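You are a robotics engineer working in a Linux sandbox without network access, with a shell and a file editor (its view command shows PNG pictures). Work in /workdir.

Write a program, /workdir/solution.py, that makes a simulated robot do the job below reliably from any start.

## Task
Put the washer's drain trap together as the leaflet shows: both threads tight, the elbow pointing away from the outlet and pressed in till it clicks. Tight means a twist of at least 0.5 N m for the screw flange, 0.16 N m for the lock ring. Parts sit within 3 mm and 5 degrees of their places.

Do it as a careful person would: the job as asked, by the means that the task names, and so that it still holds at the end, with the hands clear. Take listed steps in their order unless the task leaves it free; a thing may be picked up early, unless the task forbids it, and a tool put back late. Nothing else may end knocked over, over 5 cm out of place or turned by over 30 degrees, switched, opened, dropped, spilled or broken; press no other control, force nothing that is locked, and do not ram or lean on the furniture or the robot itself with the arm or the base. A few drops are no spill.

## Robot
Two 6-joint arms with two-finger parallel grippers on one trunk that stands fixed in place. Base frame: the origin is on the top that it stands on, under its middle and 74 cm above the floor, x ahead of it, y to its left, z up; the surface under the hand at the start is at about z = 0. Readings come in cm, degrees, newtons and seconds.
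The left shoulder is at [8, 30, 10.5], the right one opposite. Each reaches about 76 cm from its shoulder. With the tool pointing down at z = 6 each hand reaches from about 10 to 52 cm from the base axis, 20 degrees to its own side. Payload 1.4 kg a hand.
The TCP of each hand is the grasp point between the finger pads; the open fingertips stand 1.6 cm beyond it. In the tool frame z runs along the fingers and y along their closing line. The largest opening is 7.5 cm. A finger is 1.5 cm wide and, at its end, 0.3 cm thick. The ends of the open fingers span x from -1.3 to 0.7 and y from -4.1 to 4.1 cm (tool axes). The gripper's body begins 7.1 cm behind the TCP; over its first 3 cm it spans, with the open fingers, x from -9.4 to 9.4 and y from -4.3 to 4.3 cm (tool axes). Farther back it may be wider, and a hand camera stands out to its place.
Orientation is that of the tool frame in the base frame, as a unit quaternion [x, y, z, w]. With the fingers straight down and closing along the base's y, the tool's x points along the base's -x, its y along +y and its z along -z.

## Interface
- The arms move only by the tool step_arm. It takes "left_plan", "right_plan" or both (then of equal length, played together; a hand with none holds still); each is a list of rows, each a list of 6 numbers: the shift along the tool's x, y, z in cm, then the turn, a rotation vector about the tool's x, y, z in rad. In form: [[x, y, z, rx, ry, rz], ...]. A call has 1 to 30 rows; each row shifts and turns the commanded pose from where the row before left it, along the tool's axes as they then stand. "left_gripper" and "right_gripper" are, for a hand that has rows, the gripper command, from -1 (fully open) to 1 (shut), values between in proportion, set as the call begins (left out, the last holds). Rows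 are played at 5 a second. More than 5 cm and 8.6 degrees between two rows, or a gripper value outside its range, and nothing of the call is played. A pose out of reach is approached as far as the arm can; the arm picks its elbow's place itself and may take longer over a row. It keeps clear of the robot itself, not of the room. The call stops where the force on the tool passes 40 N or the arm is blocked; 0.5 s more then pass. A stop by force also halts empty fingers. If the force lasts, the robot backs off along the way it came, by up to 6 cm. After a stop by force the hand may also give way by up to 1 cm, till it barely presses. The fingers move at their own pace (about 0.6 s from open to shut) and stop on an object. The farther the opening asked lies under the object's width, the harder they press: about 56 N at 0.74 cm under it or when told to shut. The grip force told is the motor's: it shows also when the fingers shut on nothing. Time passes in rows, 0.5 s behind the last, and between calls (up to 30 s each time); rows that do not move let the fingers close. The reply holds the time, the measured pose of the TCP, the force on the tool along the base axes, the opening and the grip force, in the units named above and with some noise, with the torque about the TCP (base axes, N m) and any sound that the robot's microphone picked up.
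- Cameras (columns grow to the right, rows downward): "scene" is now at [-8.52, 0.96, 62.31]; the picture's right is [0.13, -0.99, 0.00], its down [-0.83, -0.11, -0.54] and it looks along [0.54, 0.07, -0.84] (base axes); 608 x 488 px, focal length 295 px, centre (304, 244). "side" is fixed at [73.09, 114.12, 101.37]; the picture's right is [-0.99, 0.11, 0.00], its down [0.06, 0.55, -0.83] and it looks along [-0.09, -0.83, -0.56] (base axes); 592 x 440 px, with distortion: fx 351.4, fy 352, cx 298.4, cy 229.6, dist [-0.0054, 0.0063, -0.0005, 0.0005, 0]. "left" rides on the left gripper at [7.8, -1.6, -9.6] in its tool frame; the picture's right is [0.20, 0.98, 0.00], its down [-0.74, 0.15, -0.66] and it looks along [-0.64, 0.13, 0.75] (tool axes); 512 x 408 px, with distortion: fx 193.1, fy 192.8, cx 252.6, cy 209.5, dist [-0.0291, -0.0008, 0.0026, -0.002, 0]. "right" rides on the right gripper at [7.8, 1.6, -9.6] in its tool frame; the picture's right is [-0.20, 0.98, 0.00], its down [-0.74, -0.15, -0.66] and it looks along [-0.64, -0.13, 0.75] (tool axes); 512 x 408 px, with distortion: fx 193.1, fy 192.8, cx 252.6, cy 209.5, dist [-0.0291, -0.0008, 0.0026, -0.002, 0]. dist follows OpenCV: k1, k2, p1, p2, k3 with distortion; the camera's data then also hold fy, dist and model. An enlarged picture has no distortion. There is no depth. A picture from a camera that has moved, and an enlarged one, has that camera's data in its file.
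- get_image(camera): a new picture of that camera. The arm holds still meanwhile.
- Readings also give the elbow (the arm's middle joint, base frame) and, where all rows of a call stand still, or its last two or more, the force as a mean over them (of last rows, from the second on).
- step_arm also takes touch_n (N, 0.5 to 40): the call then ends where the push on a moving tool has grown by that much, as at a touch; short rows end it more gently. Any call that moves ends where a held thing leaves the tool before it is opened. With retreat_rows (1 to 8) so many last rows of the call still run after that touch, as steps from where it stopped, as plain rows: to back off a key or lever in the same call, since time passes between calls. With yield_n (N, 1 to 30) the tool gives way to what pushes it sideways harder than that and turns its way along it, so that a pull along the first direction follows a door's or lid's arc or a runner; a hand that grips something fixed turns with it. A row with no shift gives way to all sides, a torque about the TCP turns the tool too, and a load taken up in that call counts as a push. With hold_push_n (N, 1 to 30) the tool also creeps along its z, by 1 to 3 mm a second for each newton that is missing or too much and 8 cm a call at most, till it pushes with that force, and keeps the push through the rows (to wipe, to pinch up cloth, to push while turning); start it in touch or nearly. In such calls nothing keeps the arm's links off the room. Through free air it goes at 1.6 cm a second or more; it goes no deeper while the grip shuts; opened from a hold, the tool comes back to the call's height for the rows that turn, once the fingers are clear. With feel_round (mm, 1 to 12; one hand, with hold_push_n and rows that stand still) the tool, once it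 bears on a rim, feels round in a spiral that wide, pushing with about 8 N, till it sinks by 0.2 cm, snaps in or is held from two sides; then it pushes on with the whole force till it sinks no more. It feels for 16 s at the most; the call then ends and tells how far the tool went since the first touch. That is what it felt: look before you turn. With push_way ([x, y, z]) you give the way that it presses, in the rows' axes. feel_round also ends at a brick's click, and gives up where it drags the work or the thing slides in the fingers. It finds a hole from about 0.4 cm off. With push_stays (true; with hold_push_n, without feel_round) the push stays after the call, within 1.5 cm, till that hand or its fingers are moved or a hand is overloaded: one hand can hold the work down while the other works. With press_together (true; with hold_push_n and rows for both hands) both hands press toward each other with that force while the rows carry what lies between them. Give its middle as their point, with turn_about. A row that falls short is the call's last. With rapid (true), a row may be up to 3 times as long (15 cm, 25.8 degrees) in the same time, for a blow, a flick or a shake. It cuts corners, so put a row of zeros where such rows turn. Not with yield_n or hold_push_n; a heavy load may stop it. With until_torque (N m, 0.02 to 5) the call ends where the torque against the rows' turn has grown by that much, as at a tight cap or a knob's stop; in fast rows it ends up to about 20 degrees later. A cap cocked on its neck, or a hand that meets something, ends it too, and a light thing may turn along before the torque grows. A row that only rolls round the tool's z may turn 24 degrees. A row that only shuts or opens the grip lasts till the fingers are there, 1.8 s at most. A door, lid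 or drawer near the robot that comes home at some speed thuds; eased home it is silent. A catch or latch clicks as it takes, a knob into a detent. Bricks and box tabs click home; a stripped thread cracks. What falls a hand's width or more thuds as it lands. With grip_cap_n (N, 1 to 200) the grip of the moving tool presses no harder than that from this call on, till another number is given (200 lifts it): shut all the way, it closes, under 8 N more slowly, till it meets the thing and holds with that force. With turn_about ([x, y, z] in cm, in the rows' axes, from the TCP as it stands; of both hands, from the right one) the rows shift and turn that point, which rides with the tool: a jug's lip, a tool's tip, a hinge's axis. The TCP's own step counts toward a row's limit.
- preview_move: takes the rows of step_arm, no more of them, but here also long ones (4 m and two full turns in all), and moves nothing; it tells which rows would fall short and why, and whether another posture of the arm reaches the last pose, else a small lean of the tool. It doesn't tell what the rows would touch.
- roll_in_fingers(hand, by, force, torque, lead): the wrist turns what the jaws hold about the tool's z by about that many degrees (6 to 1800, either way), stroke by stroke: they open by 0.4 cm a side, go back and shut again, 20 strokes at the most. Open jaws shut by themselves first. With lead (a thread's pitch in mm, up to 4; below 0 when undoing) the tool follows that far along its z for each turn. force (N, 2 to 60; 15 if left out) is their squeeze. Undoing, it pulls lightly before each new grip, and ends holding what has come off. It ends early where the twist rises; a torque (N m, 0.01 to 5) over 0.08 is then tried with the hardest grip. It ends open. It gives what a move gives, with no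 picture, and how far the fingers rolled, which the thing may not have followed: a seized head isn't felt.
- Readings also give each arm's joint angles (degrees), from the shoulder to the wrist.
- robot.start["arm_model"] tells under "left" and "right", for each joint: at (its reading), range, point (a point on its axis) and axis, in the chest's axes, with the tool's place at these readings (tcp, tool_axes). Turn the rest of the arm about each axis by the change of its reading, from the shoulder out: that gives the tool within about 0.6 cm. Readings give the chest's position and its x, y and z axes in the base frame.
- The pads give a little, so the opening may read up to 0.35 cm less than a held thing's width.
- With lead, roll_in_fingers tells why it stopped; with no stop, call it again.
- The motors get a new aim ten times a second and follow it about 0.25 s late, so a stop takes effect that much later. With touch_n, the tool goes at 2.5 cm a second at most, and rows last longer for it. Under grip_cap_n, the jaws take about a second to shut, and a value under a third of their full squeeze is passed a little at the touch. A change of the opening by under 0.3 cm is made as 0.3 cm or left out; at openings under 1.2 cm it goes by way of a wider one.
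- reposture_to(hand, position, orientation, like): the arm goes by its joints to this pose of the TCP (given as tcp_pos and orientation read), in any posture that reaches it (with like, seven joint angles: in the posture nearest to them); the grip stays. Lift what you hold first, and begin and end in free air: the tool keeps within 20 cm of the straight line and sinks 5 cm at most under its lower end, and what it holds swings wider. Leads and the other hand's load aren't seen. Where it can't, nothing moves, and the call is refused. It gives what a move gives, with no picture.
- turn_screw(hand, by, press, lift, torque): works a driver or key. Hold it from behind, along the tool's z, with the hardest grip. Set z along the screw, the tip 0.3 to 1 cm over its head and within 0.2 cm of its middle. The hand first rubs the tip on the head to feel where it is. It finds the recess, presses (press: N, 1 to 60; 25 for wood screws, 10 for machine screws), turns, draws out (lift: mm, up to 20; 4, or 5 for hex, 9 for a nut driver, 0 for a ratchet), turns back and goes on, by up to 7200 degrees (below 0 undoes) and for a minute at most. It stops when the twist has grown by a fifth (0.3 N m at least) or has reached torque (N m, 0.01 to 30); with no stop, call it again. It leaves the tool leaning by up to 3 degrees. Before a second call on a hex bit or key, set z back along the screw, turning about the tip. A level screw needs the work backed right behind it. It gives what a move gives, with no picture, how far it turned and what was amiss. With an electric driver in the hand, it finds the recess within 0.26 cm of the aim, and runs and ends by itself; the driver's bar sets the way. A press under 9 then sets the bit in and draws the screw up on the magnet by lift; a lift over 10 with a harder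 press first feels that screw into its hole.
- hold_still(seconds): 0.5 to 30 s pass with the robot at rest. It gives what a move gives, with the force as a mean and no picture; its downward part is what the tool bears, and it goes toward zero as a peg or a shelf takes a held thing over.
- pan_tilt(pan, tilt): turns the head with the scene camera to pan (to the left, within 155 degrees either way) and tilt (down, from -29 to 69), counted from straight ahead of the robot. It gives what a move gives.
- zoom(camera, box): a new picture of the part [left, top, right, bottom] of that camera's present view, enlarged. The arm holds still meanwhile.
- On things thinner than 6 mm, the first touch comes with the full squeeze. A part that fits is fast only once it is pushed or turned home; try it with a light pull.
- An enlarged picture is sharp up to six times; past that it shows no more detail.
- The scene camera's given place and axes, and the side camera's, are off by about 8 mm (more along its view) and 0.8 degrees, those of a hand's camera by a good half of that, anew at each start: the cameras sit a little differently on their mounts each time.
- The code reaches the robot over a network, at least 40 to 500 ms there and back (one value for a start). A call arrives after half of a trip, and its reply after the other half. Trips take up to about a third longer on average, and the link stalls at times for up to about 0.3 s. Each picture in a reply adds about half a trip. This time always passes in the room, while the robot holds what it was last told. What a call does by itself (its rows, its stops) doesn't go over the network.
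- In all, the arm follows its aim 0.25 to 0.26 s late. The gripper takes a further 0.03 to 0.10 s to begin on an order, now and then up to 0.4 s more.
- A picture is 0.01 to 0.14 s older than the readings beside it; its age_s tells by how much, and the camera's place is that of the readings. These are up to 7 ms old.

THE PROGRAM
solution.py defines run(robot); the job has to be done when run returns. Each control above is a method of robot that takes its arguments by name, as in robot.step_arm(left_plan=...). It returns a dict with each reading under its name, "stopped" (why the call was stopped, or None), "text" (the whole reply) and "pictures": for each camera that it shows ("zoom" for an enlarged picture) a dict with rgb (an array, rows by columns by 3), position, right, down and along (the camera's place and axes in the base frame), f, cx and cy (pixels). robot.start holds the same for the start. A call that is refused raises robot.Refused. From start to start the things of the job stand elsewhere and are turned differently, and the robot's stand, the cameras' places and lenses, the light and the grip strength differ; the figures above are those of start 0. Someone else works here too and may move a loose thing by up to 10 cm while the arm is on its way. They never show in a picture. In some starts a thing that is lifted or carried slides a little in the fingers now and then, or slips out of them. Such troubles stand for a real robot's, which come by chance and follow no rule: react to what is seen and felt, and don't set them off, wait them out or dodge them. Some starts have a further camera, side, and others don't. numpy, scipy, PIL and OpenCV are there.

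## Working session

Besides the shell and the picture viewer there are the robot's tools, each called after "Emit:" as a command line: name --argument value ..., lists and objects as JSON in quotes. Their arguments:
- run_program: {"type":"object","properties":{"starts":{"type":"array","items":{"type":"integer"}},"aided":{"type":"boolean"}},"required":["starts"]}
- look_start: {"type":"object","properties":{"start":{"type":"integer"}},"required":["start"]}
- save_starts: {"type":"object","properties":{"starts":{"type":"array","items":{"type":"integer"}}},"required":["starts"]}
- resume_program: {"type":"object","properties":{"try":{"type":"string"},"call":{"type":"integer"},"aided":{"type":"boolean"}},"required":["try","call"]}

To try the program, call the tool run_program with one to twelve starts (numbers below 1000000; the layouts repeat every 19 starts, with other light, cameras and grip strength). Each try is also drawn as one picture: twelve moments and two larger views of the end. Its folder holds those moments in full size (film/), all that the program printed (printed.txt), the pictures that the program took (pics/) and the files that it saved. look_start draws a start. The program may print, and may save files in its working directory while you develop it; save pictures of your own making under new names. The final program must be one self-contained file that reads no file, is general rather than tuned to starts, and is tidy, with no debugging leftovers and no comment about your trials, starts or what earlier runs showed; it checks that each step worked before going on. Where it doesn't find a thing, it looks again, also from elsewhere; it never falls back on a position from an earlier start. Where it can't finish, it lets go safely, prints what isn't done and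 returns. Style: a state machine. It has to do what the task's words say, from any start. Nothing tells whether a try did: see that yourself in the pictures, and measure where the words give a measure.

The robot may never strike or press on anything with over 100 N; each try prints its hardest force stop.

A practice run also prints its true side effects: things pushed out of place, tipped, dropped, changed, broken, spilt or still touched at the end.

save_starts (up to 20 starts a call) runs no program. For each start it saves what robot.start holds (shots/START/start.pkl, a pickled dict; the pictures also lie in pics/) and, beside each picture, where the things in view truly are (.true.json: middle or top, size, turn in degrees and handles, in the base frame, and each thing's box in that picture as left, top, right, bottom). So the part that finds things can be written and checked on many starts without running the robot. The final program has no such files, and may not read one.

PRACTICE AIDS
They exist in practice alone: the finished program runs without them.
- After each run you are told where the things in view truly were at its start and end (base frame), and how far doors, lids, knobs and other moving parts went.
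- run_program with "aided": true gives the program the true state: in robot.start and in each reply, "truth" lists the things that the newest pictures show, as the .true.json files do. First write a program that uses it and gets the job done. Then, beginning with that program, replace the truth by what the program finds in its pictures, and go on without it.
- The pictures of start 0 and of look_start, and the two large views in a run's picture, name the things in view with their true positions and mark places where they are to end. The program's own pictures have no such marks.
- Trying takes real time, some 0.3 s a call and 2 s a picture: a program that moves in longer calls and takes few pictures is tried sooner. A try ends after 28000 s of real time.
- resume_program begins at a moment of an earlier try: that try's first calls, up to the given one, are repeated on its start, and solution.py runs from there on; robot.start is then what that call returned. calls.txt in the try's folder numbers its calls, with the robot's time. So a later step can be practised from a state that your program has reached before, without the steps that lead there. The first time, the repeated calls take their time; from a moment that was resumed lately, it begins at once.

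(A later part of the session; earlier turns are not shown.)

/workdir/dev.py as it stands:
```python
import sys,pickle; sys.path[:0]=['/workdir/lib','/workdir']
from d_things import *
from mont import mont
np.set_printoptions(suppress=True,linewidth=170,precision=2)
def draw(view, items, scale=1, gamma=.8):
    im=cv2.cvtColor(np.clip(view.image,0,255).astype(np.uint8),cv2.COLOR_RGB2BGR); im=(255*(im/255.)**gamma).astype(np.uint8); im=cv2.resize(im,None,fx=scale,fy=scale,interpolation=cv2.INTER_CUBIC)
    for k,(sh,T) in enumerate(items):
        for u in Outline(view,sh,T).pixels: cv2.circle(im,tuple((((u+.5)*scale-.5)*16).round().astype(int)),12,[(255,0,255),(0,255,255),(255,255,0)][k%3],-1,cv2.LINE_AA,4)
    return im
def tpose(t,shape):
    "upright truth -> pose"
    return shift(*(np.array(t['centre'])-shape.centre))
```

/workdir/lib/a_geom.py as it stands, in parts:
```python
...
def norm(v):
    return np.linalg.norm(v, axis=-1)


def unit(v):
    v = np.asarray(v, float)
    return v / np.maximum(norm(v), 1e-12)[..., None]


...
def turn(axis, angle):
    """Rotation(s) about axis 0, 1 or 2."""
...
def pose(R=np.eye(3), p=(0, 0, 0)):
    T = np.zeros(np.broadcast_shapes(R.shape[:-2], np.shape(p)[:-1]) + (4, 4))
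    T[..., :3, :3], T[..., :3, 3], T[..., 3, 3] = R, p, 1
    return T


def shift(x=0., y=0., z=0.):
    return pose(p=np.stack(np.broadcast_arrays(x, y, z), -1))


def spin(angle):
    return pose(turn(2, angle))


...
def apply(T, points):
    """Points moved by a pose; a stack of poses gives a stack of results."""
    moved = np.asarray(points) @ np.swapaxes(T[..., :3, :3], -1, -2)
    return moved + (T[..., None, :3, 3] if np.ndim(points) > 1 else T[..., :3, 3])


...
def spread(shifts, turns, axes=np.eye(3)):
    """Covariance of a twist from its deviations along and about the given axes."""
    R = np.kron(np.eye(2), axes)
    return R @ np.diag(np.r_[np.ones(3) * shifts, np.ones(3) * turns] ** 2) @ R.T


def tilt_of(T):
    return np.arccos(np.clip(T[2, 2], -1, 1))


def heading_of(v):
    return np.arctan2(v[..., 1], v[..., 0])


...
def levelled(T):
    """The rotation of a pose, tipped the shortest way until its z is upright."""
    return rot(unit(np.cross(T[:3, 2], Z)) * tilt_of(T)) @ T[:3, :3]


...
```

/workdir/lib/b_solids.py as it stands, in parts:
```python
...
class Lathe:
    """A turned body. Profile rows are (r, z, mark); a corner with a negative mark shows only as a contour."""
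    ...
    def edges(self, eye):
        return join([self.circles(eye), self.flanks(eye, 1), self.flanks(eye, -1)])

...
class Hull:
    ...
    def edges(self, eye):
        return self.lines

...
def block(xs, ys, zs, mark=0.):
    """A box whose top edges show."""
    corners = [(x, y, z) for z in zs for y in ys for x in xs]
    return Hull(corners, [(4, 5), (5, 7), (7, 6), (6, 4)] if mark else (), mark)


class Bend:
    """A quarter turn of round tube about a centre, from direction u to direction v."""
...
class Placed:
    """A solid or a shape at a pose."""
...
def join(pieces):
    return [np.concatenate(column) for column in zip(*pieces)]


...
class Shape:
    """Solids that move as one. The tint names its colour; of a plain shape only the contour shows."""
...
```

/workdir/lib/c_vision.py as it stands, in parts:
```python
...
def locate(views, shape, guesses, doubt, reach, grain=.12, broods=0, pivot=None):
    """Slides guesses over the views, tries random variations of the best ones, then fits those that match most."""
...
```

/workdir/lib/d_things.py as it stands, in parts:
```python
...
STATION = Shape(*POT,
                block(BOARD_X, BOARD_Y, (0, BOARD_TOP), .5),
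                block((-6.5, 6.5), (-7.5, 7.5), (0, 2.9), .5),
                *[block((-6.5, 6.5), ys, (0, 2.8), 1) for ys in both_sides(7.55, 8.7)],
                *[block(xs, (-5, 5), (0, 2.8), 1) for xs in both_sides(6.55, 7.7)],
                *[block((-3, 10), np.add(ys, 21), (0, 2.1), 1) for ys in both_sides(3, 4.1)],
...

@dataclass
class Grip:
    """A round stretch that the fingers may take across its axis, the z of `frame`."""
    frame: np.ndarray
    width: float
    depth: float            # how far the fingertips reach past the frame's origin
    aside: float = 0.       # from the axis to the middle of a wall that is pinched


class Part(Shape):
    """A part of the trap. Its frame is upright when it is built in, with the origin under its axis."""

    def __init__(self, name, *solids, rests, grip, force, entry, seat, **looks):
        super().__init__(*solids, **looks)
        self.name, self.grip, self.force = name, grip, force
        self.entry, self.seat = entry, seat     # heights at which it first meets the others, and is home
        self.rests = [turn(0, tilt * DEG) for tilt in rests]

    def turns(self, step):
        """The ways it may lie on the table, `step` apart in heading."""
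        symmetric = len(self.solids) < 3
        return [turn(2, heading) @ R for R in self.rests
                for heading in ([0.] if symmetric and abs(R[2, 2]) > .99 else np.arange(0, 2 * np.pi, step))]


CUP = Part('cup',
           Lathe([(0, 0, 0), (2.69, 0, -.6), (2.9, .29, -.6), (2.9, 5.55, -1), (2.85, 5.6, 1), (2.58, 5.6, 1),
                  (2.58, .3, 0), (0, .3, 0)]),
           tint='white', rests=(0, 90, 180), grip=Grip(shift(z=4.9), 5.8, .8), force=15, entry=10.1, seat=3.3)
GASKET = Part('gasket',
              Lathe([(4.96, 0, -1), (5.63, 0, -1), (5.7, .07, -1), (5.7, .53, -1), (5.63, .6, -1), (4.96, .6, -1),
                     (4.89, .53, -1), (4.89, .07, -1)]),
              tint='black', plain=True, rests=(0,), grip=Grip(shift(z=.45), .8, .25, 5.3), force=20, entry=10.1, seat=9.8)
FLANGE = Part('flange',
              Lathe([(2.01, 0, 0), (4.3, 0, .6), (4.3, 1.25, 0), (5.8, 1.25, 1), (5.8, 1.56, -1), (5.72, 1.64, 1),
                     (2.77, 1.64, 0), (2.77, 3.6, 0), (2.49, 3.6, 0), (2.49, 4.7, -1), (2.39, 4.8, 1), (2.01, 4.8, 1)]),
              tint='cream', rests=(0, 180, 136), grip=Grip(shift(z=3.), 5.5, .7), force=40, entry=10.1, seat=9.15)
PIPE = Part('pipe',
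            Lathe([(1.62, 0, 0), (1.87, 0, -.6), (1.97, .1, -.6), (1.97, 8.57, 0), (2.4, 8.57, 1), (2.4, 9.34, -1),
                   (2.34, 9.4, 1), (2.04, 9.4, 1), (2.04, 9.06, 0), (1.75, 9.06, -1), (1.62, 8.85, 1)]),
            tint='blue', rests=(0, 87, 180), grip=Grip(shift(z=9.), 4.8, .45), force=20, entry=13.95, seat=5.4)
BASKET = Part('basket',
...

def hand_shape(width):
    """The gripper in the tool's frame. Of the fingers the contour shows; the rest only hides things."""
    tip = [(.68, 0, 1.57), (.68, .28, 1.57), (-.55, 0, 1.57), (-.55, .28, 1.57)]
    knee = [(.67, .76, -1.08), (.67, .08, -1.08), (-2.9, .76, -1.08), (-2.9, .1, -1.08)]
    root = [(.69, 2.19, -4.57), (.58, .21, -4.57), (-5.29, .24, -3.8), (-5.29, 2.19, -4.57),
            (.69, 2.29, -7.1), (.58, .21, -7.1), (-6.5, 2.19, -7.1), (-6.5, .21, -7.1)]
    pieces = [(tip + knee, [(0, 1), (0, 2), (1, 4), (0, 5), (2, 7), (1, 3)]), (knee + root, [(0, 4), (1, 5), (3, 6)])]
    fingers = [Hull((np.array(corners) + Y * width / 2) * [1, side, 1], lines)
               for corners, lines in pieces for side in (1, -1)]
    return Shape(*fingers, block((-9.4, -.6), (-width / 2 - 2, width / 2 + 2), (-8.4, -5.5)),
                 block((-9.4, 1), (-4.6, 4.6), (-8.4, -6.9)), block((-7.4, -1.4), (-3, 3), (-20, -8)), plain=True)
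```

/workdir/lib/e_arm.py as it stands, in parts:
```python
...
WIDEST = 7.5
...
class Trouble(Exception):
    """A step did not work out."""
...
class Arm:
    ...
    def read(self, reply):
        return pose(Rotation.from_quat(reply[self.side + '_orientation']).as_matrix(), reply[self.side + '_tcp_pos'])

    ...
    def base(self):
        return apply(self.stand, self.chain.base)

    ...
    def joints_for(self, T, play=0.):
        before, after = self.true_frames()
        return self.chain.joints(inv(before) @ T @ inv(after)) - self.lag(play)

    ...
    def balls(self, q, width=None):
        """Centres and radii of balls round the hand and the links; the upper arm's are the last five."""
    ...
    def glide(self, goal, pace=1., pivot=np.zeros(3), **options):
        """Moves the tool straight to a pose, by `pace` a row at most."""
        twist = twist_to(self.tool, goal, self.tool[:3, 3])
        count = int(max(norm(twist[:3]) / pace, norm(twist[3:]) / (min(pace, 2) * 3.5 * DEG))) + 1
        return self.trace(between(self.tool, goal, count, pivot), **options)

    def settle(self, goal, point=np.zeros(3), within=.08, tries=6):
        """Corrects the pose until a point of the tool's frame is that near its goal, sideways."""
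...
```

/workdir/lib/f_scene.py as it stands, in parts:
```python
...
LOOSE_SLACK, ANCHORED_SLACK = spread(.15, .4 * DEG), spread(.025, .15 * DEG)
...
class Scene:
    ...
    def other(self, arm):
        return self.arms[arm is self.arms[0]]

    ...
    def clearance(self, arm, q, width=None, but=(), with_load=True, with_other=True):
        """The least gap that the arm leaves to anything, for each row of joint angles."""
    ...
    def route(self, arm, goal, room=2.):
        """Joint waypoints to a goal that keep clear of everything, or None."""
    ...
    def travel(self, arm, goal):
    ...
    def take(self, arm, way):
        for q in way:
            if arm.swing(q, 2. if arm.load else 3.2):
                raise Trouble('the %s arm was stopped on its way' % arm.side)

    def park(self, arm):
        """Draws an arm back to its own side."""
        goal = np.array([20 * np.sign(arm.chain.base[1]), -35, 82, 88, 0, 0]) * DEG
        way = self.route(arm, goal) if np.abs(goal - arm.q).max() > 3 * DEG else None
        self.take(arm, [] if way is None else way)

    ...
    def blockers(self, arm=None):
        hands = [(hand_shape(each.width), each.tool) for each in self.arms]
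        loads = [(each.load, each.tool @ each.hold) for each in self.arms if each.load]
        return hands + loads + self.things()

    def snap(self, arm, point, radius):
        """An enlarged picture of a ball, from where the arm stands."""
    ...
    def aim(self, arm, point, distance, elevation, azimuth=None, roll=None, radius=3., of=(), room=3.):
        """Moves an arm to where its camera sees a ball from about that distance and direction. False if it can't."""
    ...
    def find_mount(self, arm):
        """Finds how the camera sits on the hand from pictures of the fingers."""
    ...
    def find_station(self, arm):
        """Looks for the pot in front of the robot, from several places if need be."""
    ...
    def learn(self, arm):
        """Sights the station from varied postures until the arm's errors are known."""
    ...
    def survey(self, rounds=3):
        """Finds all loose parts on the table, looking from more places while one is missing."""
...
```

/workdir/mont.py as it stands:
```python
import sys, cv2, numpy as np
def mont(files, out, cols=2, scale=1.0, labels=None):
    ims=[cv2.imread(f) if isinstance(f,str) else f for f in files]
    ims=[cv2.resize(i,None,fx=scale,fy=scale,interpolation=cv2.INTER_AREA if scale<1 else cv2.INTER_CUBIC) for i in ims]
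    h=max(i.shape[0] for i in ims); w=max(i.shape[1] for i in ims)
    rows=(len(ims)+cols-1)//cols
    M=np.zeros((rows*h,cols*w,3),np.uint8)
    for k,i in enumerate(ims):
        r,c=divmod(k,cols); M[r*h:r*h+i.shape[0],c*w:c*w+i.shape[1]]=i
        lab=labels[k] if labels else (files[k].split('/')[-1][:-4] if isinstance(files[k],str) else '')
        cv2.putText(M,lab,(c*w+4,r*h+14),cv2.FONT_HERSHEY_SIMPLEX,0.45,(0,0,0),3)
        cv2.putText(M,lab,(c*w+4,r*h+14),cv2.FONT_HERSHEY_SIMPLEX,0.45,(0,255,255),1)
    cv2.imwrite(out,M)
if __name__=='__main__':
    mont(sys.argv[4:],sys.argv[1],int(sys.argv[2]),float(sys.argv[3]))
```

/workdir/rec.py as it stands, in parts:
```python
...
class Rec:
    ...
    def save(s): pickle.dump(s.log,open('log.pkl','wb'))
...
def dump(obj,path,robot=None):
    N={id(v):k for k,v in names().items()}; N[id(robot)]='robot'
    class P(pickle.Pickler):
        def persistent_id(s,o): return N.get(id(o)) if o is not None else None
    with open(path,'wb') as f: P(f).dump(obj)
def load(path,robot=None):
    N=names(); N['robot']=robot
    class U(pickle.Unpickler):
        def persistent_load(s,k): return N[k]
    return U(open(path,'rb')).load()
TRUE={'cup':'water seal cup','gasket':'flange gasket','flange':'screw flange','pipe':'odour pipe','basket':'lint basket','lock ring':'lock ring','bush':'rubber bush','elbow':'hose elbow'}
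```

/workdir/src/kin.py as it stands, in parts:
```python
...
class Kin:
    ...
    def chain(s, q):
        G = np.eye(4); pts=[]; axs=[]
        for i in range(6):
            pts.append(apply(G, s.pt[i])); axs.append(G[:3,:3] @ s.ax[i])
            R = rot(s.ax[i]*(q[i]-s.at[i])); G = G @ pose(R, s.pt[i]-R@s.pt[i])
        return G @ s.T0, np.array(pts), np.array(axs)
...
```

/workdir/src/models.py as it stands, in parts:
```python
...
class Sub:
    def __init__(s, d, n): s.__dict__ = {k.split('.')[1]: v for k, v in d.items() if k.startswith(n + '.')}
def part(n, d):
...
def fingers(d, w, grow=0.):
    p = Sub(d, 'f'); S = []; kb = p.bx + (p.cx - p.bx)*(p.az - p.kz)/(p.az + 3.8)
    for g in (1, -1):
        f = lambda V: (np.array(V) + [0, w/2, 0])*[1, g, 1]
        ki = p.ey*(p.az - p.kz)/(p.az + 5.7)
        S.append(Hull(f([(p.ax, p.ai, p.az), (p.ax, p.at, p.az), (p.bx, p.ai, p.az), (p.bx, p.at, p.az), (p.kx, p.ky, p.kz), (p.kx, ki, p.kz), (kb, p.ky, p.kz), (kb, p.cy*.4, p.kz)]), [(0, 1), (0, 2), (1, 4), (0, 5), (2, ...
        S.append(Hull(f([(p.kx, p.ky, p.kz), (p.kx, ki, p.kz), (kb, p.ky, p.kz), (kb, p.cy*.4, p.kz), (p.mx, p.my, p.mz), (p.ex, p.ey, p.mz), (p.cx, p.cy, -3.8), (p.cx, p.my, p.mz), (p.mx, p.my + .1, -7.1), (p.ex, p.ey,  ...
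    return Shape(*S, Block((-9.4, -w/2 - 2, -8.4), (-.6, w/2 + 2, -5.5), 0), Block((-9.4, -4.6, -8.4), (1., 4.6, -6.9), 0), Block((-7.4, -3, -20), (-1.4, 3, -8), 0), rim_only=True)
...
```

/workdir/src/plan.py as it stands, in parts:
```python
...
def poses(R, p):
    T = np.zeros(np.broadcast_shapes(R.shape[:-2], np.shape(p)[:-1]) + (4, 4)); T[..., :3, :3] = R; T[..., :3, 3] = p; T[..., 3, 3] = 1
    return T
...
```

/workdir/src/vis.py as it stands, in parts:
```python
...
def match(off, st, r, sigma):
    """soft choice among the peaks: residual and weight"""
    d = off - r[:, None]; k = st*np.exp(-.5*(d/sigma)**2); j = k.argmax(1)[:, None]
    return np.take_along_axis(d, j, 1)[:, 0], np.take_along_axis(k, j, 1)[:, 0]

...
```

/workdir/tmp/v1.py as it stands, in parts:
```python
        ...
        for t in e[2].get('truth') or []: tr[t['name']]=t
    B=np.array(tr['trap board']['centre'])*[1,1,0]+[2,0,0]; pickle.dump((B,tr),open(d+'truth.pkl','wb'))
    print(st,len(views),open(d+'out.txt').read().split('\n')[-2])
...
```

```bash
cd /workdir && python - <<'E'
import re
s=open('lib/d_things.py').read()
a=s.index('@dataclass\nclass Grip'); b=s.index('def hand_shape')
new='''class Grip:
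    """A round stretch that the fingers may take across its axis, the z of `frame`. The fingertips reach `depth` past
    the frame's origin and like to lean by `pitch` from the axis; a wall that is pinched lies `aside` of it."""

    def __init__(self, frame, width, depth, pitch=22, aside=0., step=10):
        self.width, self.centre = width, np.array([.07 - .44 * depth, 0, 1.57 - depth])
        headings, pitches = np.meshgrid(np.arange(0, 360, step), pitch + np.arange(-30, 71, 5))
        self.costs = np.abs(pitches.ravel() - pitch) / 10
        self.tools = (frame @ spin(headings.ravel() * DEG) @ shift(y=aside)
                      @ pose(turn(1, np.pi - pitches.ravel() * DEG)) @ pose(p=-self.centre))


class Part(Shape):
    """A part of the trap. Its frame is upright when it is built in, with the origin under its axis."""

    def __init__(self, name, *solids, rests, grips, force, heights, **looks):
        super().__init__(*solids, **looks)
        self.name, self.grips, self.force = name, grips, force
        self.entry, self.release, self.seat = heights   # at which it meets the others, is let go, is home
        self.rests = [turn(0, tilt * DEG) for tilt in rests]

    def turns(self, step):
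        """The ways it may lie on the table, `step` apart in heading."""
        symmetric = len(self.solids) < 3
        return [turn(2, heading) @ R for R in self.rests
                for heading in ([0.] if symmetric and abs(R[2, 2]) > .99 else np.arange(0, 2 * np.pi, step))]


CUP = Part('cup',
           Lathe([(0, 0, 0), (2.69, 0, -.6), (2.9, .29, -.6), (2.9, 5.55, -1), (2.85, 5.6, 1), (2.58, 5.6, 1),
                  (2.58, .3, 0), (0, .3, 0)]),
           tint='white', rests=(0, 90, 180), grips=[Grip(shift(z=5.), 5.8, .6)], force=15, heights=(10.1, 3.3, 3.3))
GASKET = Part('gasket',
              Lathe([(4.96, 0, -1), (5.63, 0, -1), (5.7, .07, -1), (5.7, .53, -1), (5.63, .6, -1), (4.96, .6, -1),
                     (4.89, .53, -1), (4.89, .07, -1)]),
              tint='black', plain=True, rests=(0,), force=20, heights=(10.1, 10., 9.8),
              grips=[Grip(shift(z=.45), .8, .2, 10, aside) for aside in (5.3, -5.3)])
FLANGE = Part('flange',
              Lathe([(2.01, 0, 0), (4.3, 0, .6), (4.3, 1.25, 0), (5.8, 1.25, 1), (5.8, 1.56, -1), (5.72, 1.64, 1),
                     (2.77, 1.64, 0), (2.77, 3.6, 0), (2.49, 3.6, 0), (2.49, 4.7, -1), (2.39, 4.8, 1), (2.01, 4.8, 1)]),
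              tint='cream', rests=(0, 180, 136), grips=[Grip(shift(z=3.), 5.5, .6)], force=40,
              heights=(10.1, 9.15, 9.15))
PIPE = Part('pipe',
            Lathe([(1.62, 0, 0), (1.87, 0, -.6), (1.97, .1, -.6), (1.97, 8.57, 0), (2.4, 8.57, 1), (2.4, 9.34, -1),
                   (2.34, 9.4, 1), (2.04, 9.4, 1), (2.04, 9.06, 0), (1.75, 9.06, -1), (1.62, 8.85, 1)]),
            tint='blue', rests=(0, 87, 180), grips=[Grip(shift(z=9.), 4.8, .45)], force=20, heights=(13.95, 5.8, 5.4))
BASKET = Part('basket',
              Lathe([(0, 0, 0), (1.24, 0, .6), (1.6, 3.4, 0), (1.95, 3.4, 1), (1.95, 3.7, 1), (1.28, 3.7, 1),
                     (1.28, .3, 0), (0, .3, 0)]),
              block((-.5, .5), (-.5, .5), (.3, 5.3)),
              tint='green', rests=(0, 79, 135), grips=[Grip(shift(z=3.55), 3.9, .35)], force=12,
              heights=(14.8, 12., 11.))
RING = Part('lock ring',
            Lathe([(2.5, 0, 0), (2.97, .08, -.4), (2.97, 1.64, 0), (2.94, 1.64, 0), (2.36, 3.4, 1), (1.95, 3.4, 1),
                   (1.95, 2.4, .5), (2.5, 2.4, 0)]),
            tint='orange', rests=(0, 90, 180), grips=[Grip(shift(z=1.2), 5.9, .5)], force=25,
            heights=(14.8, 12.8, 12.8))
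BUSH = Part('bush',
            Lathe([(1.48, 0, -.5), (1.71, 0, -.6), (1.81, .1, -.6), (1.81, 1.45, 0), (2.3, 1.45, -1), (2.3, 2.12, -1),
                   (2.22, 2.2, 1), (1.65, 2.2, -1), (1.48, 2., 1)]),
            tint='black', rests=(0, 71, 180), grips=[Grip(shift(z=1.9), 4.6, .3)], force=12,
            heights=(16.2, 15., 14.75))
HOSE_LEG = pose(turn(1, 90 * DEG), (0, 0, 4.54))
ELBOW = Part('elbow',
             Lathe([(1.1, 0, 1), (1.34, 0, -1), (1.44, .1, -1), (1.44, 2, 0), (1.8, 2, 1), (1.8, 2.53, 1),
                    (1.56, 2.53, 0), (1.56, 3.3, 0), (1.1, 3.3, 0)]),
             Bend((1.24, 0, 3.3), -X, Z, 1.24, 1.56),
             Placed(Lathe([(1.15, 1.24, 0), (1.56, 1.24, 0), (1.56, 3.8, 0), (1.55, 3.8, 0), (1.42, 4.6, 0),
                           (1.55, 4.6, .7), (1.42, 5.3, 0), (1.55, 5.3, .7), (1.42, 6, 1), (1.15, 6, 1)]), HOSE_LEG),
             tint='grey', rests=(0, 97, -97), force=40, heights=(16.95, 14.95, 14.95),
             grips=[Grip(shift(.5, 0, 4.1), 3.12, .9, step=180), Grip(HOSE_LEG @ shift(z=3.2), 3.12, .55, 80, step=5)])
PARTS = [CUP, GASKET, FLANGE, PIPE, BASKET, RING, BUSH, ELBOW]


'''
open('lib/d_things.py','w').write(s[:a]+new+s[b:])
E
cat > lib/g_hands.py <<'E'
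from f_scene import *


# ---------------------------------------------------------------------------------------------------------- handling

YAWS = np.arange(-180, 180, 10) * DEG
SPARE = 1.6         # by how much the open fingers clear a part


class Missing(Trouble):
    """A part is not where it was believed to be."""


@dataclass
class Grasp:
    arm: Arm
    grip: Grip
    tool: np.ndarray        # in the part's frame

    def over(self, T, height):
        """The tool's pose for a part at T, drawn back as nearly upward as the fingers' plane allows."""
        tool = T @ self.tool
        return pose(p=np.multiply.outer(height, unit(Z - tool[:3, 1] * tool[2, 1]))) @ tool


def cramp(arm, tools):
    """A cost for tool poses that grows toward the joints' ends; infinite beyond them."""
    q = arm.joints_for(tools)
    margin = arm.chain.margin(q)
    return np.where(margin > 3 * DEG, np.maximum(15 * DEG - margin, 0) / (6 * DEG) + .3 * np.abs(q[..., 5]), np.inf)


class Hands(Scene):
    """Takes parts up, measures them and puts them down."""

    def see_part(self, views, part, guess, doubt, reach):
        found = locate(views, part, [guess], doubt, reach, .07, 1)
        return found if found.score > .42 and found.share > .15 else None

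    # -- taking

    def yaw_for(self, arm, part, hold, width):
        """The best heading for building in a part that is held like that, or None."""
        heights = np.array([[part.release], [part.entry + 2]])
        tools = shift(z=heights) @ spin(YAWS) @ inv(hold)
        costs = cramp(arm, tools).max(0)
        for k in np.argsort(costs)[:min(12, np.isfinite(costs).sum())]:
            q = arm.joints_for(tools[:, k])
            if self.clearance(arm, q[1:], width + .6, [part], False, False)[0] > 1:
                return YAWS[k]
        return None

    def grasps(self, part, T):
        """Ways to take a part at a pose so that it can be built in, best first."""
        options = []
        for arm in self.arms:
            for grip in part.grips:
                tools = T @ grip.tools
                costs = grip.costs + np.maximum(cramp(arm, tools), cramp(arm, shift(z=4.) @ tools))
                costs += 4 * np.abs(tools[:, 2, 1]) + np.where(tools[:, 2, 2] < -.35, 1 + tools[:, 2, 2], np.inf)
                usable = np.flatnonzero(np.isfinite(costs))
                if not len(usable):
                    continue
                places = shift(z=part.entry + 2) @ spin(YAWS[::2, None]) @ grip.tools[usable]
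                costs = costs[usable] + cramp(arm, places).min(0)
                options += [(cost, Grasp(arm, grip, grip.tools[k])) for cost, k in zip(costs, usable) if cost < np.inf]
        options.sort(key=lambda option: option[0])
        best = []
        for cost, grasp in options[:500]:
            if len(best) >= 4 and cost > best[3][0]:
                break
            room = self.room_for(grasp, part, T)
            if room > .1 and self.yaw_for(grasp.arm, part, inv(grasp.tool), grasp.grip.width) is not None:
                best = sorted(best + [(cost + 1.5 * max(1.2 - room, 0), grasp)], key=lambda option: option[0])
        return [grasp for _, grasp in best]

    def room_for(self, grasp, part, T):
        """The gap that a hand leaves to other things while it comes down on a part."""
        q = grasp.arm.joints_for(grasp.over(T, np.array([0, 1.5, 4])))
        if grasp.arm.chain.margin(q).min() < 1 * DEG:
            return -1.
        width = min(grasp.grip.width + SPARE, WIDEST)
        centres, radii = grasp.arm.balls(q, width)
        if (part.gap(apply(inv(T), centres.reshape(-1, 3))).reshape(len(q), -1) - radii).min() < .05:
            return -1.
        return self.clearance(grasp.arm, q, width, [part], False, False).min()

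    def refresh(self, arm, part):
        """Measures a loose part against the hand that is about to take it."""
        guess = self.poses[part]
        view = self.snap(arm, apply(guess, part.centre), part.radius + 1.5)
        view.slack = ANCHORED_SLACK
        found = self.see_part([view], part, guess, spread([.3, .3, .15], 3 * DEG), 1.5)
        if not found:
            raise Missing('the %s is not where it was' % part.name)
        self.poses[part] = keep_heading(part, found.pose, guess)

    def approach(self, part):
        """Brings an open hand over a part."""
        for grasp in self.grasps(part, self.poses[part]):
            arm = grasp.arm
            heights = np.array([9., 7, 5.5, 4])
            q = arm.joints_for(grasp.over(self.poses[part], heights))
            usable = (arm.chain.margin(q) > 2 * DEG) & (self.clearance(arm, q, with_other=False) > .8)
            if usable.any():
                self.park(self.other(arm))
                way = self.route(arm, q[usable][0])
                if way is not None:
                    self.take(arm, way)
                    self.refresh(arm, part)
                    return grasp
        raise Trouble('no way to take the %s' % part.name)

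    def seize(self, grasp, part):
        """Comes down on a part, shuts the fingers on it and checks their width."""
        arm = grasp.arm
        arm.glide(grasp.over(self.poses[part], 3.), opening=min(grasp.grip.width + SPARE, WIDEST))
        self.refresh(arm, part)
        T = self.poses[part]
        if self.room_for(grasp, part, T) < 0:
            raise Trouble('no room for the fingers at the %s' % part.name)
        arm.glide(grasp.over(T, 1.6), .7)
        arm.settle(grasp.over(T, 1.6), grasp.grip.centre, .15)
        arm.glide(grasp.over(T, .1), .4, touch_n=10)
        arm.settle(grasp.over(T, 0), grasp.grip.centre)
        if norm(arm.tool[:3, 3] - grasp.over(T, 0)[:3, 3]) > .4:
            raise Trouble('the fingers did not get round the %s' % part.name)
        arm.grip(0, part.force)
        if abs(arm.width - grasp.grip.width + .15) > .45:
            raise Trouble('the fingers did not take the %s' % part.name)
        arm.load, arm.hold = part, inv(arm.tool) @ self.poses.pop(part)

    def feel(self, arm):
        """Finds how the part sits in the fingers."""
        part, guess = arm.load, arm.tool @ arm.hold
        view = self.snap(arm, apply(guess, part.centre), part.radius + 1)
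        view.slack = ANCHORED_SLACK
        found = self.see_part([view], part, guess, spread(.25, np.array([3, 8, 3]) * DEG, arm.tool[:3, :3]), 1.)
        if not found:
            raise Missing('the %s is not in the fingers' % part.name)
        arm.hold = inv(arm.tool) @ keep_heading(part, found.pose, guess)

    # -- measuring at the trap

    def anchored(self, arm, point, radius):
        """A view of the trap whose camera pose is set right by the trap's own edges."""
        low = np.array([0, 0, 7.])
        view = self.snap(arm, (point + low) / 2, max(7.5, norm(point - low) / 2 + radius))
        trap = Shape(STATION, *[Placed(part, self.poses[part]) for part in self.built])
        riding = [(shape, T) for shape, T in view.blockers if shape is not STATION and shape not in self.built]
        view.blockers, view.slack = riding, spread(.01, .05 * DEG)
        doubt = spread(.3, 1 * DEG)
        found = locate([view], trap, [np.eye(4)], doubt, 1., .08, 0, point)
        if found.score < .4:
            view.blockers, view.slack = self.blockers(), doubt
            return view
        view.camera = inv(found.pose) @ view.camera
        view.slack = inv(found.information + inv(doubt)) + ANCHORED_SLACK
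        view.blockers = self.blockers()
        k = self.arms.index(arm)
        view.blockers[k] = view.blockers[k][0], inv(found.pose) @ view.blockers[k][1]
        return view

    def measure(self, part, guess, doubt, reach=.8):
        """The pose of a part at the trap, from both hands' cameras; None if they don't show it there."""
        point = apply(guess, part.centre)
        views = [self.anchored(arm, point, part.radius) for arm in self.arms if self.faces(arm, point)]
        found = self.see_part(views, part, guess, doubt, reach) if views else None
        return found and keep_heading(part, found.pose, guess)

    @staticmethod
    def faces(arm, point):
        local = apply(inv(arm.tool @ arm.mount), point)
        return 4 < local[2] < 35 and abs(local[0]) < local[2] and abs(local[1]) < .85 * local[2]

    def watch(self, arm, height, elevation=25 * DEG):
        """Has the other arm look at the trap from the side."""
        watcher, point = self.other(arm), np.array([0, 0, height])
        beside = heading_of((arm.tool @ arm.mount)[:3, 3]) + np.pi / 2 * np.sign(arm.chain.base[1])
        return self.aim(watcher, point, 21, elevation, beside, radius=4, of=self.built + [STATION])


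def keep_heading(part, T, like):
    """The pose of a round part, turned about its axis to be nearest to another pose."""
    if part is ELBOW:
        return T
    R = T[:3, :3].T @ like[:3, :3]
    return T @ spin(np.arctan2(R[1, 0] - R[0, 1], R[0, 0] + R[1, 1]))
E
cat > tmp/p1.py <<'E'
import sys; sys.path.insert(0,'/workdir')
from dev import *; from g_hands import *
import rec,time
for st in map(int,sys.argv[1:]):
    _,S=rec.load(f'runs/010_start{st}/survey.pkl'); S.__class__=Hands
    for p in PARTS:
        if p not in S.poses: continue
        t=time.time(); gs=S.grasps(p,S.poses[p]); T=S.poses[p]
        if not gs: print(st,p.name,'NONE',T[:3,3],tilt_of(T)/DEG); continue
        g=gs[0]; y=S.yaw_for(g.arm,p,inv(g.tool),g.grip.width)
        print(st,p.name,len(gs),g.arm.side,'%.1fs'%(time.time()-t),'pitch %.0f'%(180-tilt_of(g.tool)/DEG),'room %.2f'%S.room_for(g,p,T),(g.arm.joints_for(T@g.tool)/DEG).round(),(g.arm.joints_for(shift(z=p.entry)@spin(y)@g.tool)/DEG).round())
E
OMP_NUM_THREADS=1 python tmp/p1.py 0 3 8 15
```

```text
0 cup 4 right 0.0s pitch 27 room 2.52 [26. 21. 80. 53. -3. -2.] [50. 32. 44. 78. -1.  2.]
0 gasket 27 left 0.2s pitch 10 room 1.23 [-5. 28. 74. 76. 10. 84.] [-29.  22.  64.  81.   0.  -1.]
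0 flange 4 left 0.0s pitch 22 room 2.20 [-65.  43.  49.  64.  -1.  -3.] [-37.  11.  76.  69.   1.   1.]
0 pipe 4 right 0.0s pitch 37 room 3.40 [ 17.  -3. 102.  48.   3.   7.] [50. 26. 37. 80. -1.  2.]
0 basket 6 left 0.0s pitch 22 room 1.88 [-31. -24. 126.  55.  -3. -12.] [-37.  13.  60.  83.   1.   1.]
0 lock ring 38 left 0.2s pitch 22 room 0.54 [ 18. -33. 135.  64.  18.  55.] [-37.  11.  68.  76.   1.   1.]
0 bush 18 right 0.2s pitch 32 room 1.27 [ 75.  45.  50.  71. -27. -60.] [50. 27. 44. 77. -1.  2.]
0 elbow 31 left 0.2s pitch 100 room 0.56 [-50.   4. 113.  59.  13. -87.] [-33. -18. 155. -59. -12. -87.]
3 cup NONE [  8.09 -15.75   6.43] 179.62204885589983
3 gasket 22 left 0.3s pitch 15 room 1.23 [ -1.  10. 100.  74.  17.  91.] [-43.  21.  67.  80.   2.  -2.]
3 flange 4 left 0.0s pitch 22 room 1.71 [-78.  40.  55.  76. -28. -65.] [-35.  14.  73.  74.   1.  -5.]
3 pipe 4 left 0.0s pitch 32 room 2.49 [-53.  22.  72.  57.   3.  -3.] [-34.   9.  59.  84.   6.   5.]
3 basket 7 left 0.2s pitch 42 room 0.47 [-107.  -18.  144.   70.  -32.   67.] [-37.  -4.  87.  58.  -2.  -5.]
3 bush 35 left 0.2s pitch 27 room 1.23 [-67. -11. 124.  54. -21. -53.] [-36.  11.  66.  80.   0.  -5.]
3 elbow 17 right 0.1s pitch 95 room 0.69 [ 59.  27.  84.  79. -10.  30.] [ 38.   7. 128. -52. -53. -83.]
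8 cup 7 right 0.0s pitch 22 room 1.43 [ 7. 21. 79. 62. -1.  3.] [39. 21. 59. 83. -0.  5.]
8 gasket 11 left 0.2s pitch 15 room 1.18 [-16.  27.  76.  68.  14.  66.] [-41.  32.  50.  80.   1.   0.]
8 flange 5 right 0.1s pitch 22 room 2.09 [ 23. -48. 140.  67.  20.  50.] [39. 20. 64. 78. -0.  5.]
8 pipe 4 right 0.0s pitch 37 room 3.39 [  6. -20. 116.  53.  -7.  -5.] [37. 10. 59. 79. -8. -5.]
8 basket 6 left 0.0s pitch 27 room 2.27 [-85. -28. 130.  49.  -6. -17.] [-48.  23.  48.  78.   2.   3.]
8 lock ring 42 left 0.2s pitch 22 room 0.49 [-17. -21. 129.  47.  -1.  -4.] [-48.  27.  46.  81.   2.   3.]
8 bush 5 left 0.1s pitch 27 room 1.53 [-65.   9.  99.  65.  18.  98.] [-48.  22.  49.  78.   2.   3.]
8 elbow 4 left 0.0s pitch 32 room 1.68 [-64.  16.  89.  43.  12.  24.] [-48.  20.  49.  75.   2.   3.]
15 cup 4 right 0.0s pitch 22 room 1.78 [18. 16. 87. 58. -1. -1.] [41. 19. 61. 80. -0.  2.]
15 gasket 10 left 0.2s pitch 20 room 1.14 [-19.  11.  99.  67.  19.  72.] [-53.  32.  51.  79.  -0.  -1.]
15 flange 4 right 0.0s pitch 22 room 2.22 [ 17.  -7. 116.  51.  -1.  -1.] [41. 19. 66. 75. -0.  2.]
15 pipe 4 right 0.0s pitch 32 room 2.86 [ 6. 12. 85. 54.  3.  7.] [41. 14. 52. 84. -0.  2.]
15 basket 5 right 0.0s pitch 27 room 1.39 [81. 17. 91. 44. -1.  2.] [41. 16. 59. 80. -0.  2.]
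15 lock ring 41 right 0.2s pitch 22 room 0.71 [72. 41. 58. 60.  3. -5.] [41. 20. 58. 82. -0.  2.]
15 bush 4 right 0.0s pitch 27 room 1.46 [ 73.  -8. 122.  40.  -4.  -5.] [41. 16. 59. 80. -0.  2.]
```

```bash
cd /workdir && python - <<'E'
s=open('lib/g_hands.py').read()
s=s.replace("costs = grip.costs + np.maximum(cramp(arm, tools), cramp(arm, shift(z=4.) @ tools))","costs = grip.costs + np.maximum(cramp(arm, tools), cramp(arm, shift(z=4.) @ tools))\n                costs += max(norm(T[:3, 3] - arm.base) - 35, 0) / 20")
open('lib/g_hands.py','w').write(s)
E
cat > lib/h_job.py <<'E'
from g_hands import *


# --------------------------------------------------------------------------------------------------------------- job

class Job(Hands):
    """The state machine. Each state is a method that returns the next one."""

    def __init__(self, robot):
        super().__init__(robot)
        self.arm, self.grasp, self.yaw = None, None, 0.

    @property
    def part(self):
        return PARTS[len(self.built)]

    def start(self):
        for arm in self.arms:
            arm.glide(pose(turn(1, -15 * DEG) @ arm.tool[:3, :3], arm.tool[:3, 3] + [-3, 0, 7]), 2.)
        for arm in self.arms:
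            self.find_mount(arm)
        self.park(self.arms[1])
        self.find_station(self.arms[0])
        for arm in self.arms:
            self.learn(arm)
            self.park(arm)
        return self.look_round

    def look_round(self):
        self.survey()
        return self.pick

    def pick(self):
        part = self.part
        self.grasp = self.approach(part)
        self.arm = arm = self.grasp.arm
        self.seize(self.grasp, part)
        arm.glide(shift(z=3.5) @ arm.tool, .7)
        self.feel(arm)
        return self.carry

    def tool_for(self, height):
        return shift(z=height) @ spin(self.yaw) @ inv(self.arm.hold)

    def carry(self):
        arm, part = self.arm, self.part
        self.yaw = self.yaw_for(arm, part, arm.hold, arm.width)
        self.travel(arm, arm.joints_for(self.tool_for(part.entry + 2)))
        self.feel(arm)
        self.watch(arm, part.entry)
        return self.align

    def gauge(self):
        arm = self.arm
        found = self.measure(self.part, arm.tool @ arm.hold, spread(.2, 2 * DEG))
        if found is None:
            raise Missing('the %s is not in the fingers' % self.part.name)
        arm.hold = inv(arm.tool) @ found
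        return found

    def align(self):
        arm, part = self.arm, self.part
        for gap in (1.2, .35, .35, .35):
            T = self.gauge()
            if T[2, 3] < part.entry + .6 and norm(T[:2, 3]) < .06 and tilt_of(T) < 1 * DEG:
                break
            arm.glide(self.tool_for(part.entry + gap), .5, arm.hold[:3, 3])
            arm.settle(self.tool_for(part.entry + gap), arm.hold[:3, 3], .05)
        return self.insert

    def insert(self):
        arm, part = self.arm, self.part
        arm.glide(self.tool_for(part.release), .4, touch_n=8, touching=True)
        self.gauge()
        return self.let_go

    def let_go(self):
        arm, part = self.arm, self.part
        arm.grip(arm.width + .8)
        self.poses[part], arm.load = shift(z=part.seat) @ spin(self.yaw), None
        arm.glide(shift(z=max(4., 12.5 - arm.tool[2, 3])) @ arm.tool, .7)
        return self.check

    def check(self):
        part = self.part
        self.poses[part] = self.measure(part, self.poses[part], spread(.2, 2 * DEG))
        self.built.append(part)
        return self.pick
E
cat > harness.py <<'E'
"dev harness: logs, checkpoints"
import os; os.environ['OMP_NUM_THREADS']='1'
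import sys,pickle,time,json,traceback,re; sys.path[:0]=['/workdir/lib','/workdir']
import h_job,g_hands,f_scene,e_arm,c_vision
from h_job import *
import rec,dev
np.set_printoptions(suppress=True,linewidth=200,precision=2)
OUT=[None]; CTX={}
def say(*a): print(*a,file=OUT[0] or sys.stdout,flush=True)
def ps(T): return '(%.2f %.2f %.2f t%.1f@%.0f y%.0f)'%(*T[:3,3],tilt_of(T)/DEG,heading_of(T[:3,2])/DEG,heading_of(levelled(T)[:,0])/DEG)
def calls(): 
    r=CTX.get('robot'); return (CTX.get('base',0)+len(r.log)-1) if isinstance(r,rec.Rec) else (CTX.get('base',0)+r.i if r else 0)
def truth(part):
    r=CTX.get('robot'); t=getattr(r,'__dict__',{}).get('truth',{})
    if rec.TRUE[part.name] not in t or 'trap board' not in t: return ''
    B=np.array(t['trap board']['centre'])*[1,1,0]+[2,0,0]; x=t[rec.TRUE[part.name]]
    return 'TRUE %s t%s y%s'%(np.array(x['centre'])-B,x['tilt'],x['yaw'])
_send=Arm.send
def send(self,commands,opening=None,**o):
    r=_send(self,commands,opening,**o); R=self.reply; s=self.side
    extra=[l for l in R['text'].split('\n') if not re.match(r'(t:|left_|right_|chest|head|left joints|right joints|truth)',l)]
    if CTX.get('verbose',1): say('  #%d %s n%d %s%s tool%s w%.2f g%.0f F%s M%s %s'%(calls(),s[0],len(commands),'' if opening is None else 'open%.1f '%opening,o or '',ps(self.tool),self.width,R[s+'_grasp_force'],np.array(R[s+'_wrist_force']),np.array(R[s+'_torque']),' | '.join(extra)[:400]))
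    return r
Arm.send=send
_locate=c_vision.locate
def locate(views,shape,guesses,*a,**k):
    t=time.process_time(); f=_locate(views,shape,guesses,*a,**k); nm=getattr(shape,'name','station')
    say('  #%d fit %s v%d s%.2f sh%.2f %s c%s from%s %s'%(calls(),nm,len(views),f.score,f.share,ps(f.pose),apply(f.pose,shape.centre) if nm!='station' else '',ps(guesses[0]),truth(shape) if nm!='station' else ''))
    if CTX.get('draw',1) and (nm!='station' or CTX.get('draw')==2):
        os.makedirs('dbg',exist_ok=True); CTX['n']=CTX.get('n',0)+1
        for j,v in enumerate(views): cv2.imwrite('dbg/%04d_%03d_%s_%d.jpg'%(calls(),CTX['n'],nm.replace(' ',''),j),dev.draw(v,[(shape,f.pose)]))
    return f
for m in (f_scene,g_hands,h_job): m.locate=locate
def begin(robot,ck=None):
    OUT[0]=open('out.txt','w'); robot=rec.Rec(robot); CTX.update(robot=robot,base=0)
    if ck is None: J=Job(robot); return J,J.start
    x=rec.load(ck,robot); CTX['base'],J=x[:2]
    if len(x)==2: J.__class__=Job; J.arm=J.grasp=None; J.yaw=0.; return J,J.pick
    robot.truth.update(x[3])
    if J.grasp is not None: J.grasp.grip=min((g for p in PARTS for g in p.grips),key=lambda g:abs(g.width-J.grasp.grip.width)+norm(g.centre-J.grasp.grip.centre))
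    return J,getattr(J,x[2])
def mark(J,state):
    r=CTX['robot']; name=J.part.name.replace(' ','') if len(J.built)<8 else 'end'
    say('== #%d %s %s cpu%.0f'%(calls(),name,state.__name__,time.process_time()))
    rec.dump((calls(),J,state.__name__,r.truth),'ck_%04d_%s_%s.pkl'%(calls(),name,state.__name__),r)
def drive(J,state,until=lambda J,s:False):
    try:
        while state:
            mark(J,state)
            if until(J,state): break
            state=state()
    except Exception: say(traceback.format_exc())
    return state
def end(): CTX['robot'].save()
E
cat > solution.py <<'E'
import sys; sys.path.insert(0,'/workdir')
from harness import *
def run(robot):
    J,s=begin(robot,'/workdir/runs/010_start0/survey.pkl')
    drive(J,s,lambda J,s: J.part is FLANGE)
    end()
E
python -c "import solution"
```

```text
(no output)
```

Emit:
resume_program --try "010_start0" --call 57 --aided true

```text
start 0: the program ran to its end; ended at 175 s after 83 calls; force stops 0; side effects: none; picture: runs/011_start0/film.png
truly, at the start (base frame, cm): water seal cup middle [44.9, -10.6, 3.7], turned 0.0 degrees; flange gasket middle [40.0, 28.0, 2.4], turned -90.0 degrees; odour pipe middle [40.5, -20.3, 5.6], turned -37.0 degrees; lint basket middle [25.0, 19.5, 3.6], turned -90.0 degrees; rubber bush middle [13.9, 19.7, 1.1], turned -38.0 degrees; screw flange middle [28.5, -15.8, 3.3], turned -90.0 degrees; lock ring middle [21.9, 32.3, 2.6], turned -96.0 degrees; hose elbow middle [16.3, 5.0, 1.7], turned 36.0 degrees; yellow t-shirt middle [35.0, -48.1, 0.2], its own corners (two of the hem, then the upper outer ends) [[51.7, -25.0, 0.2], [18.4, -25.0, 0.2], [9.8, -59.6, 0.3], [60.2, -59.6, 0.3]], the middle of its top edge [35.0, -68.4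, 0.2], 100% lying open; trap pot middle [36.5, 7.6, 5.5], turned -90.0 degrees; trap board middle [34.5, 7.0, 1.5], turned -90.0 degrees; trap leaflet middle [62.7, 10.8, 13.3], turned -94.0 degrees
truly, at the end (base frame, cm): water seal cup middle [36.4, 7.1, 6.3], turned 20.0 degrees; flange gasket middle [40.0, 28.0, 2.4], turned -90.0 degrees; odour pipe middle [40.5, -20.3, 5.6], turned -37.0 degrees; lint basket middle [25.0, 19.5, 3.6], turned -90.0 degrees; rubber bush middle [13.9, 19.7, 1.1], turned -38.0 degrees; screw flange middle [28.5, -15.8, 3.3], turned -90.0 degrees; lock ring middle [21.9, 32.3, 2.6], turned -96.0 degrees; hose elbow middle [16.3, 5.0, 1.7], turned 36.0 degrees; trap pot middle [36.5, 7.6, 5.5], turned -90.0 degrees; trap board middle [34.5, 7.0, 1.5], turned -90.0 degrees; trap leaflet middle [62.7, 10.8, 13.3], turned -94.0 degrees; yellow t-shirt middle [35.0, -48.1, 0.2], its own corners (two of the hem, then the upper outer ends) [[51.7, -25.0, 0.2], [18.4, -25.0, 0.2], [9.8, -59.6, 0.3], [60.2, -59.6, 0.3]], the middle of its top edge [35.0, -68.4, 0.2], 100% lying open
```

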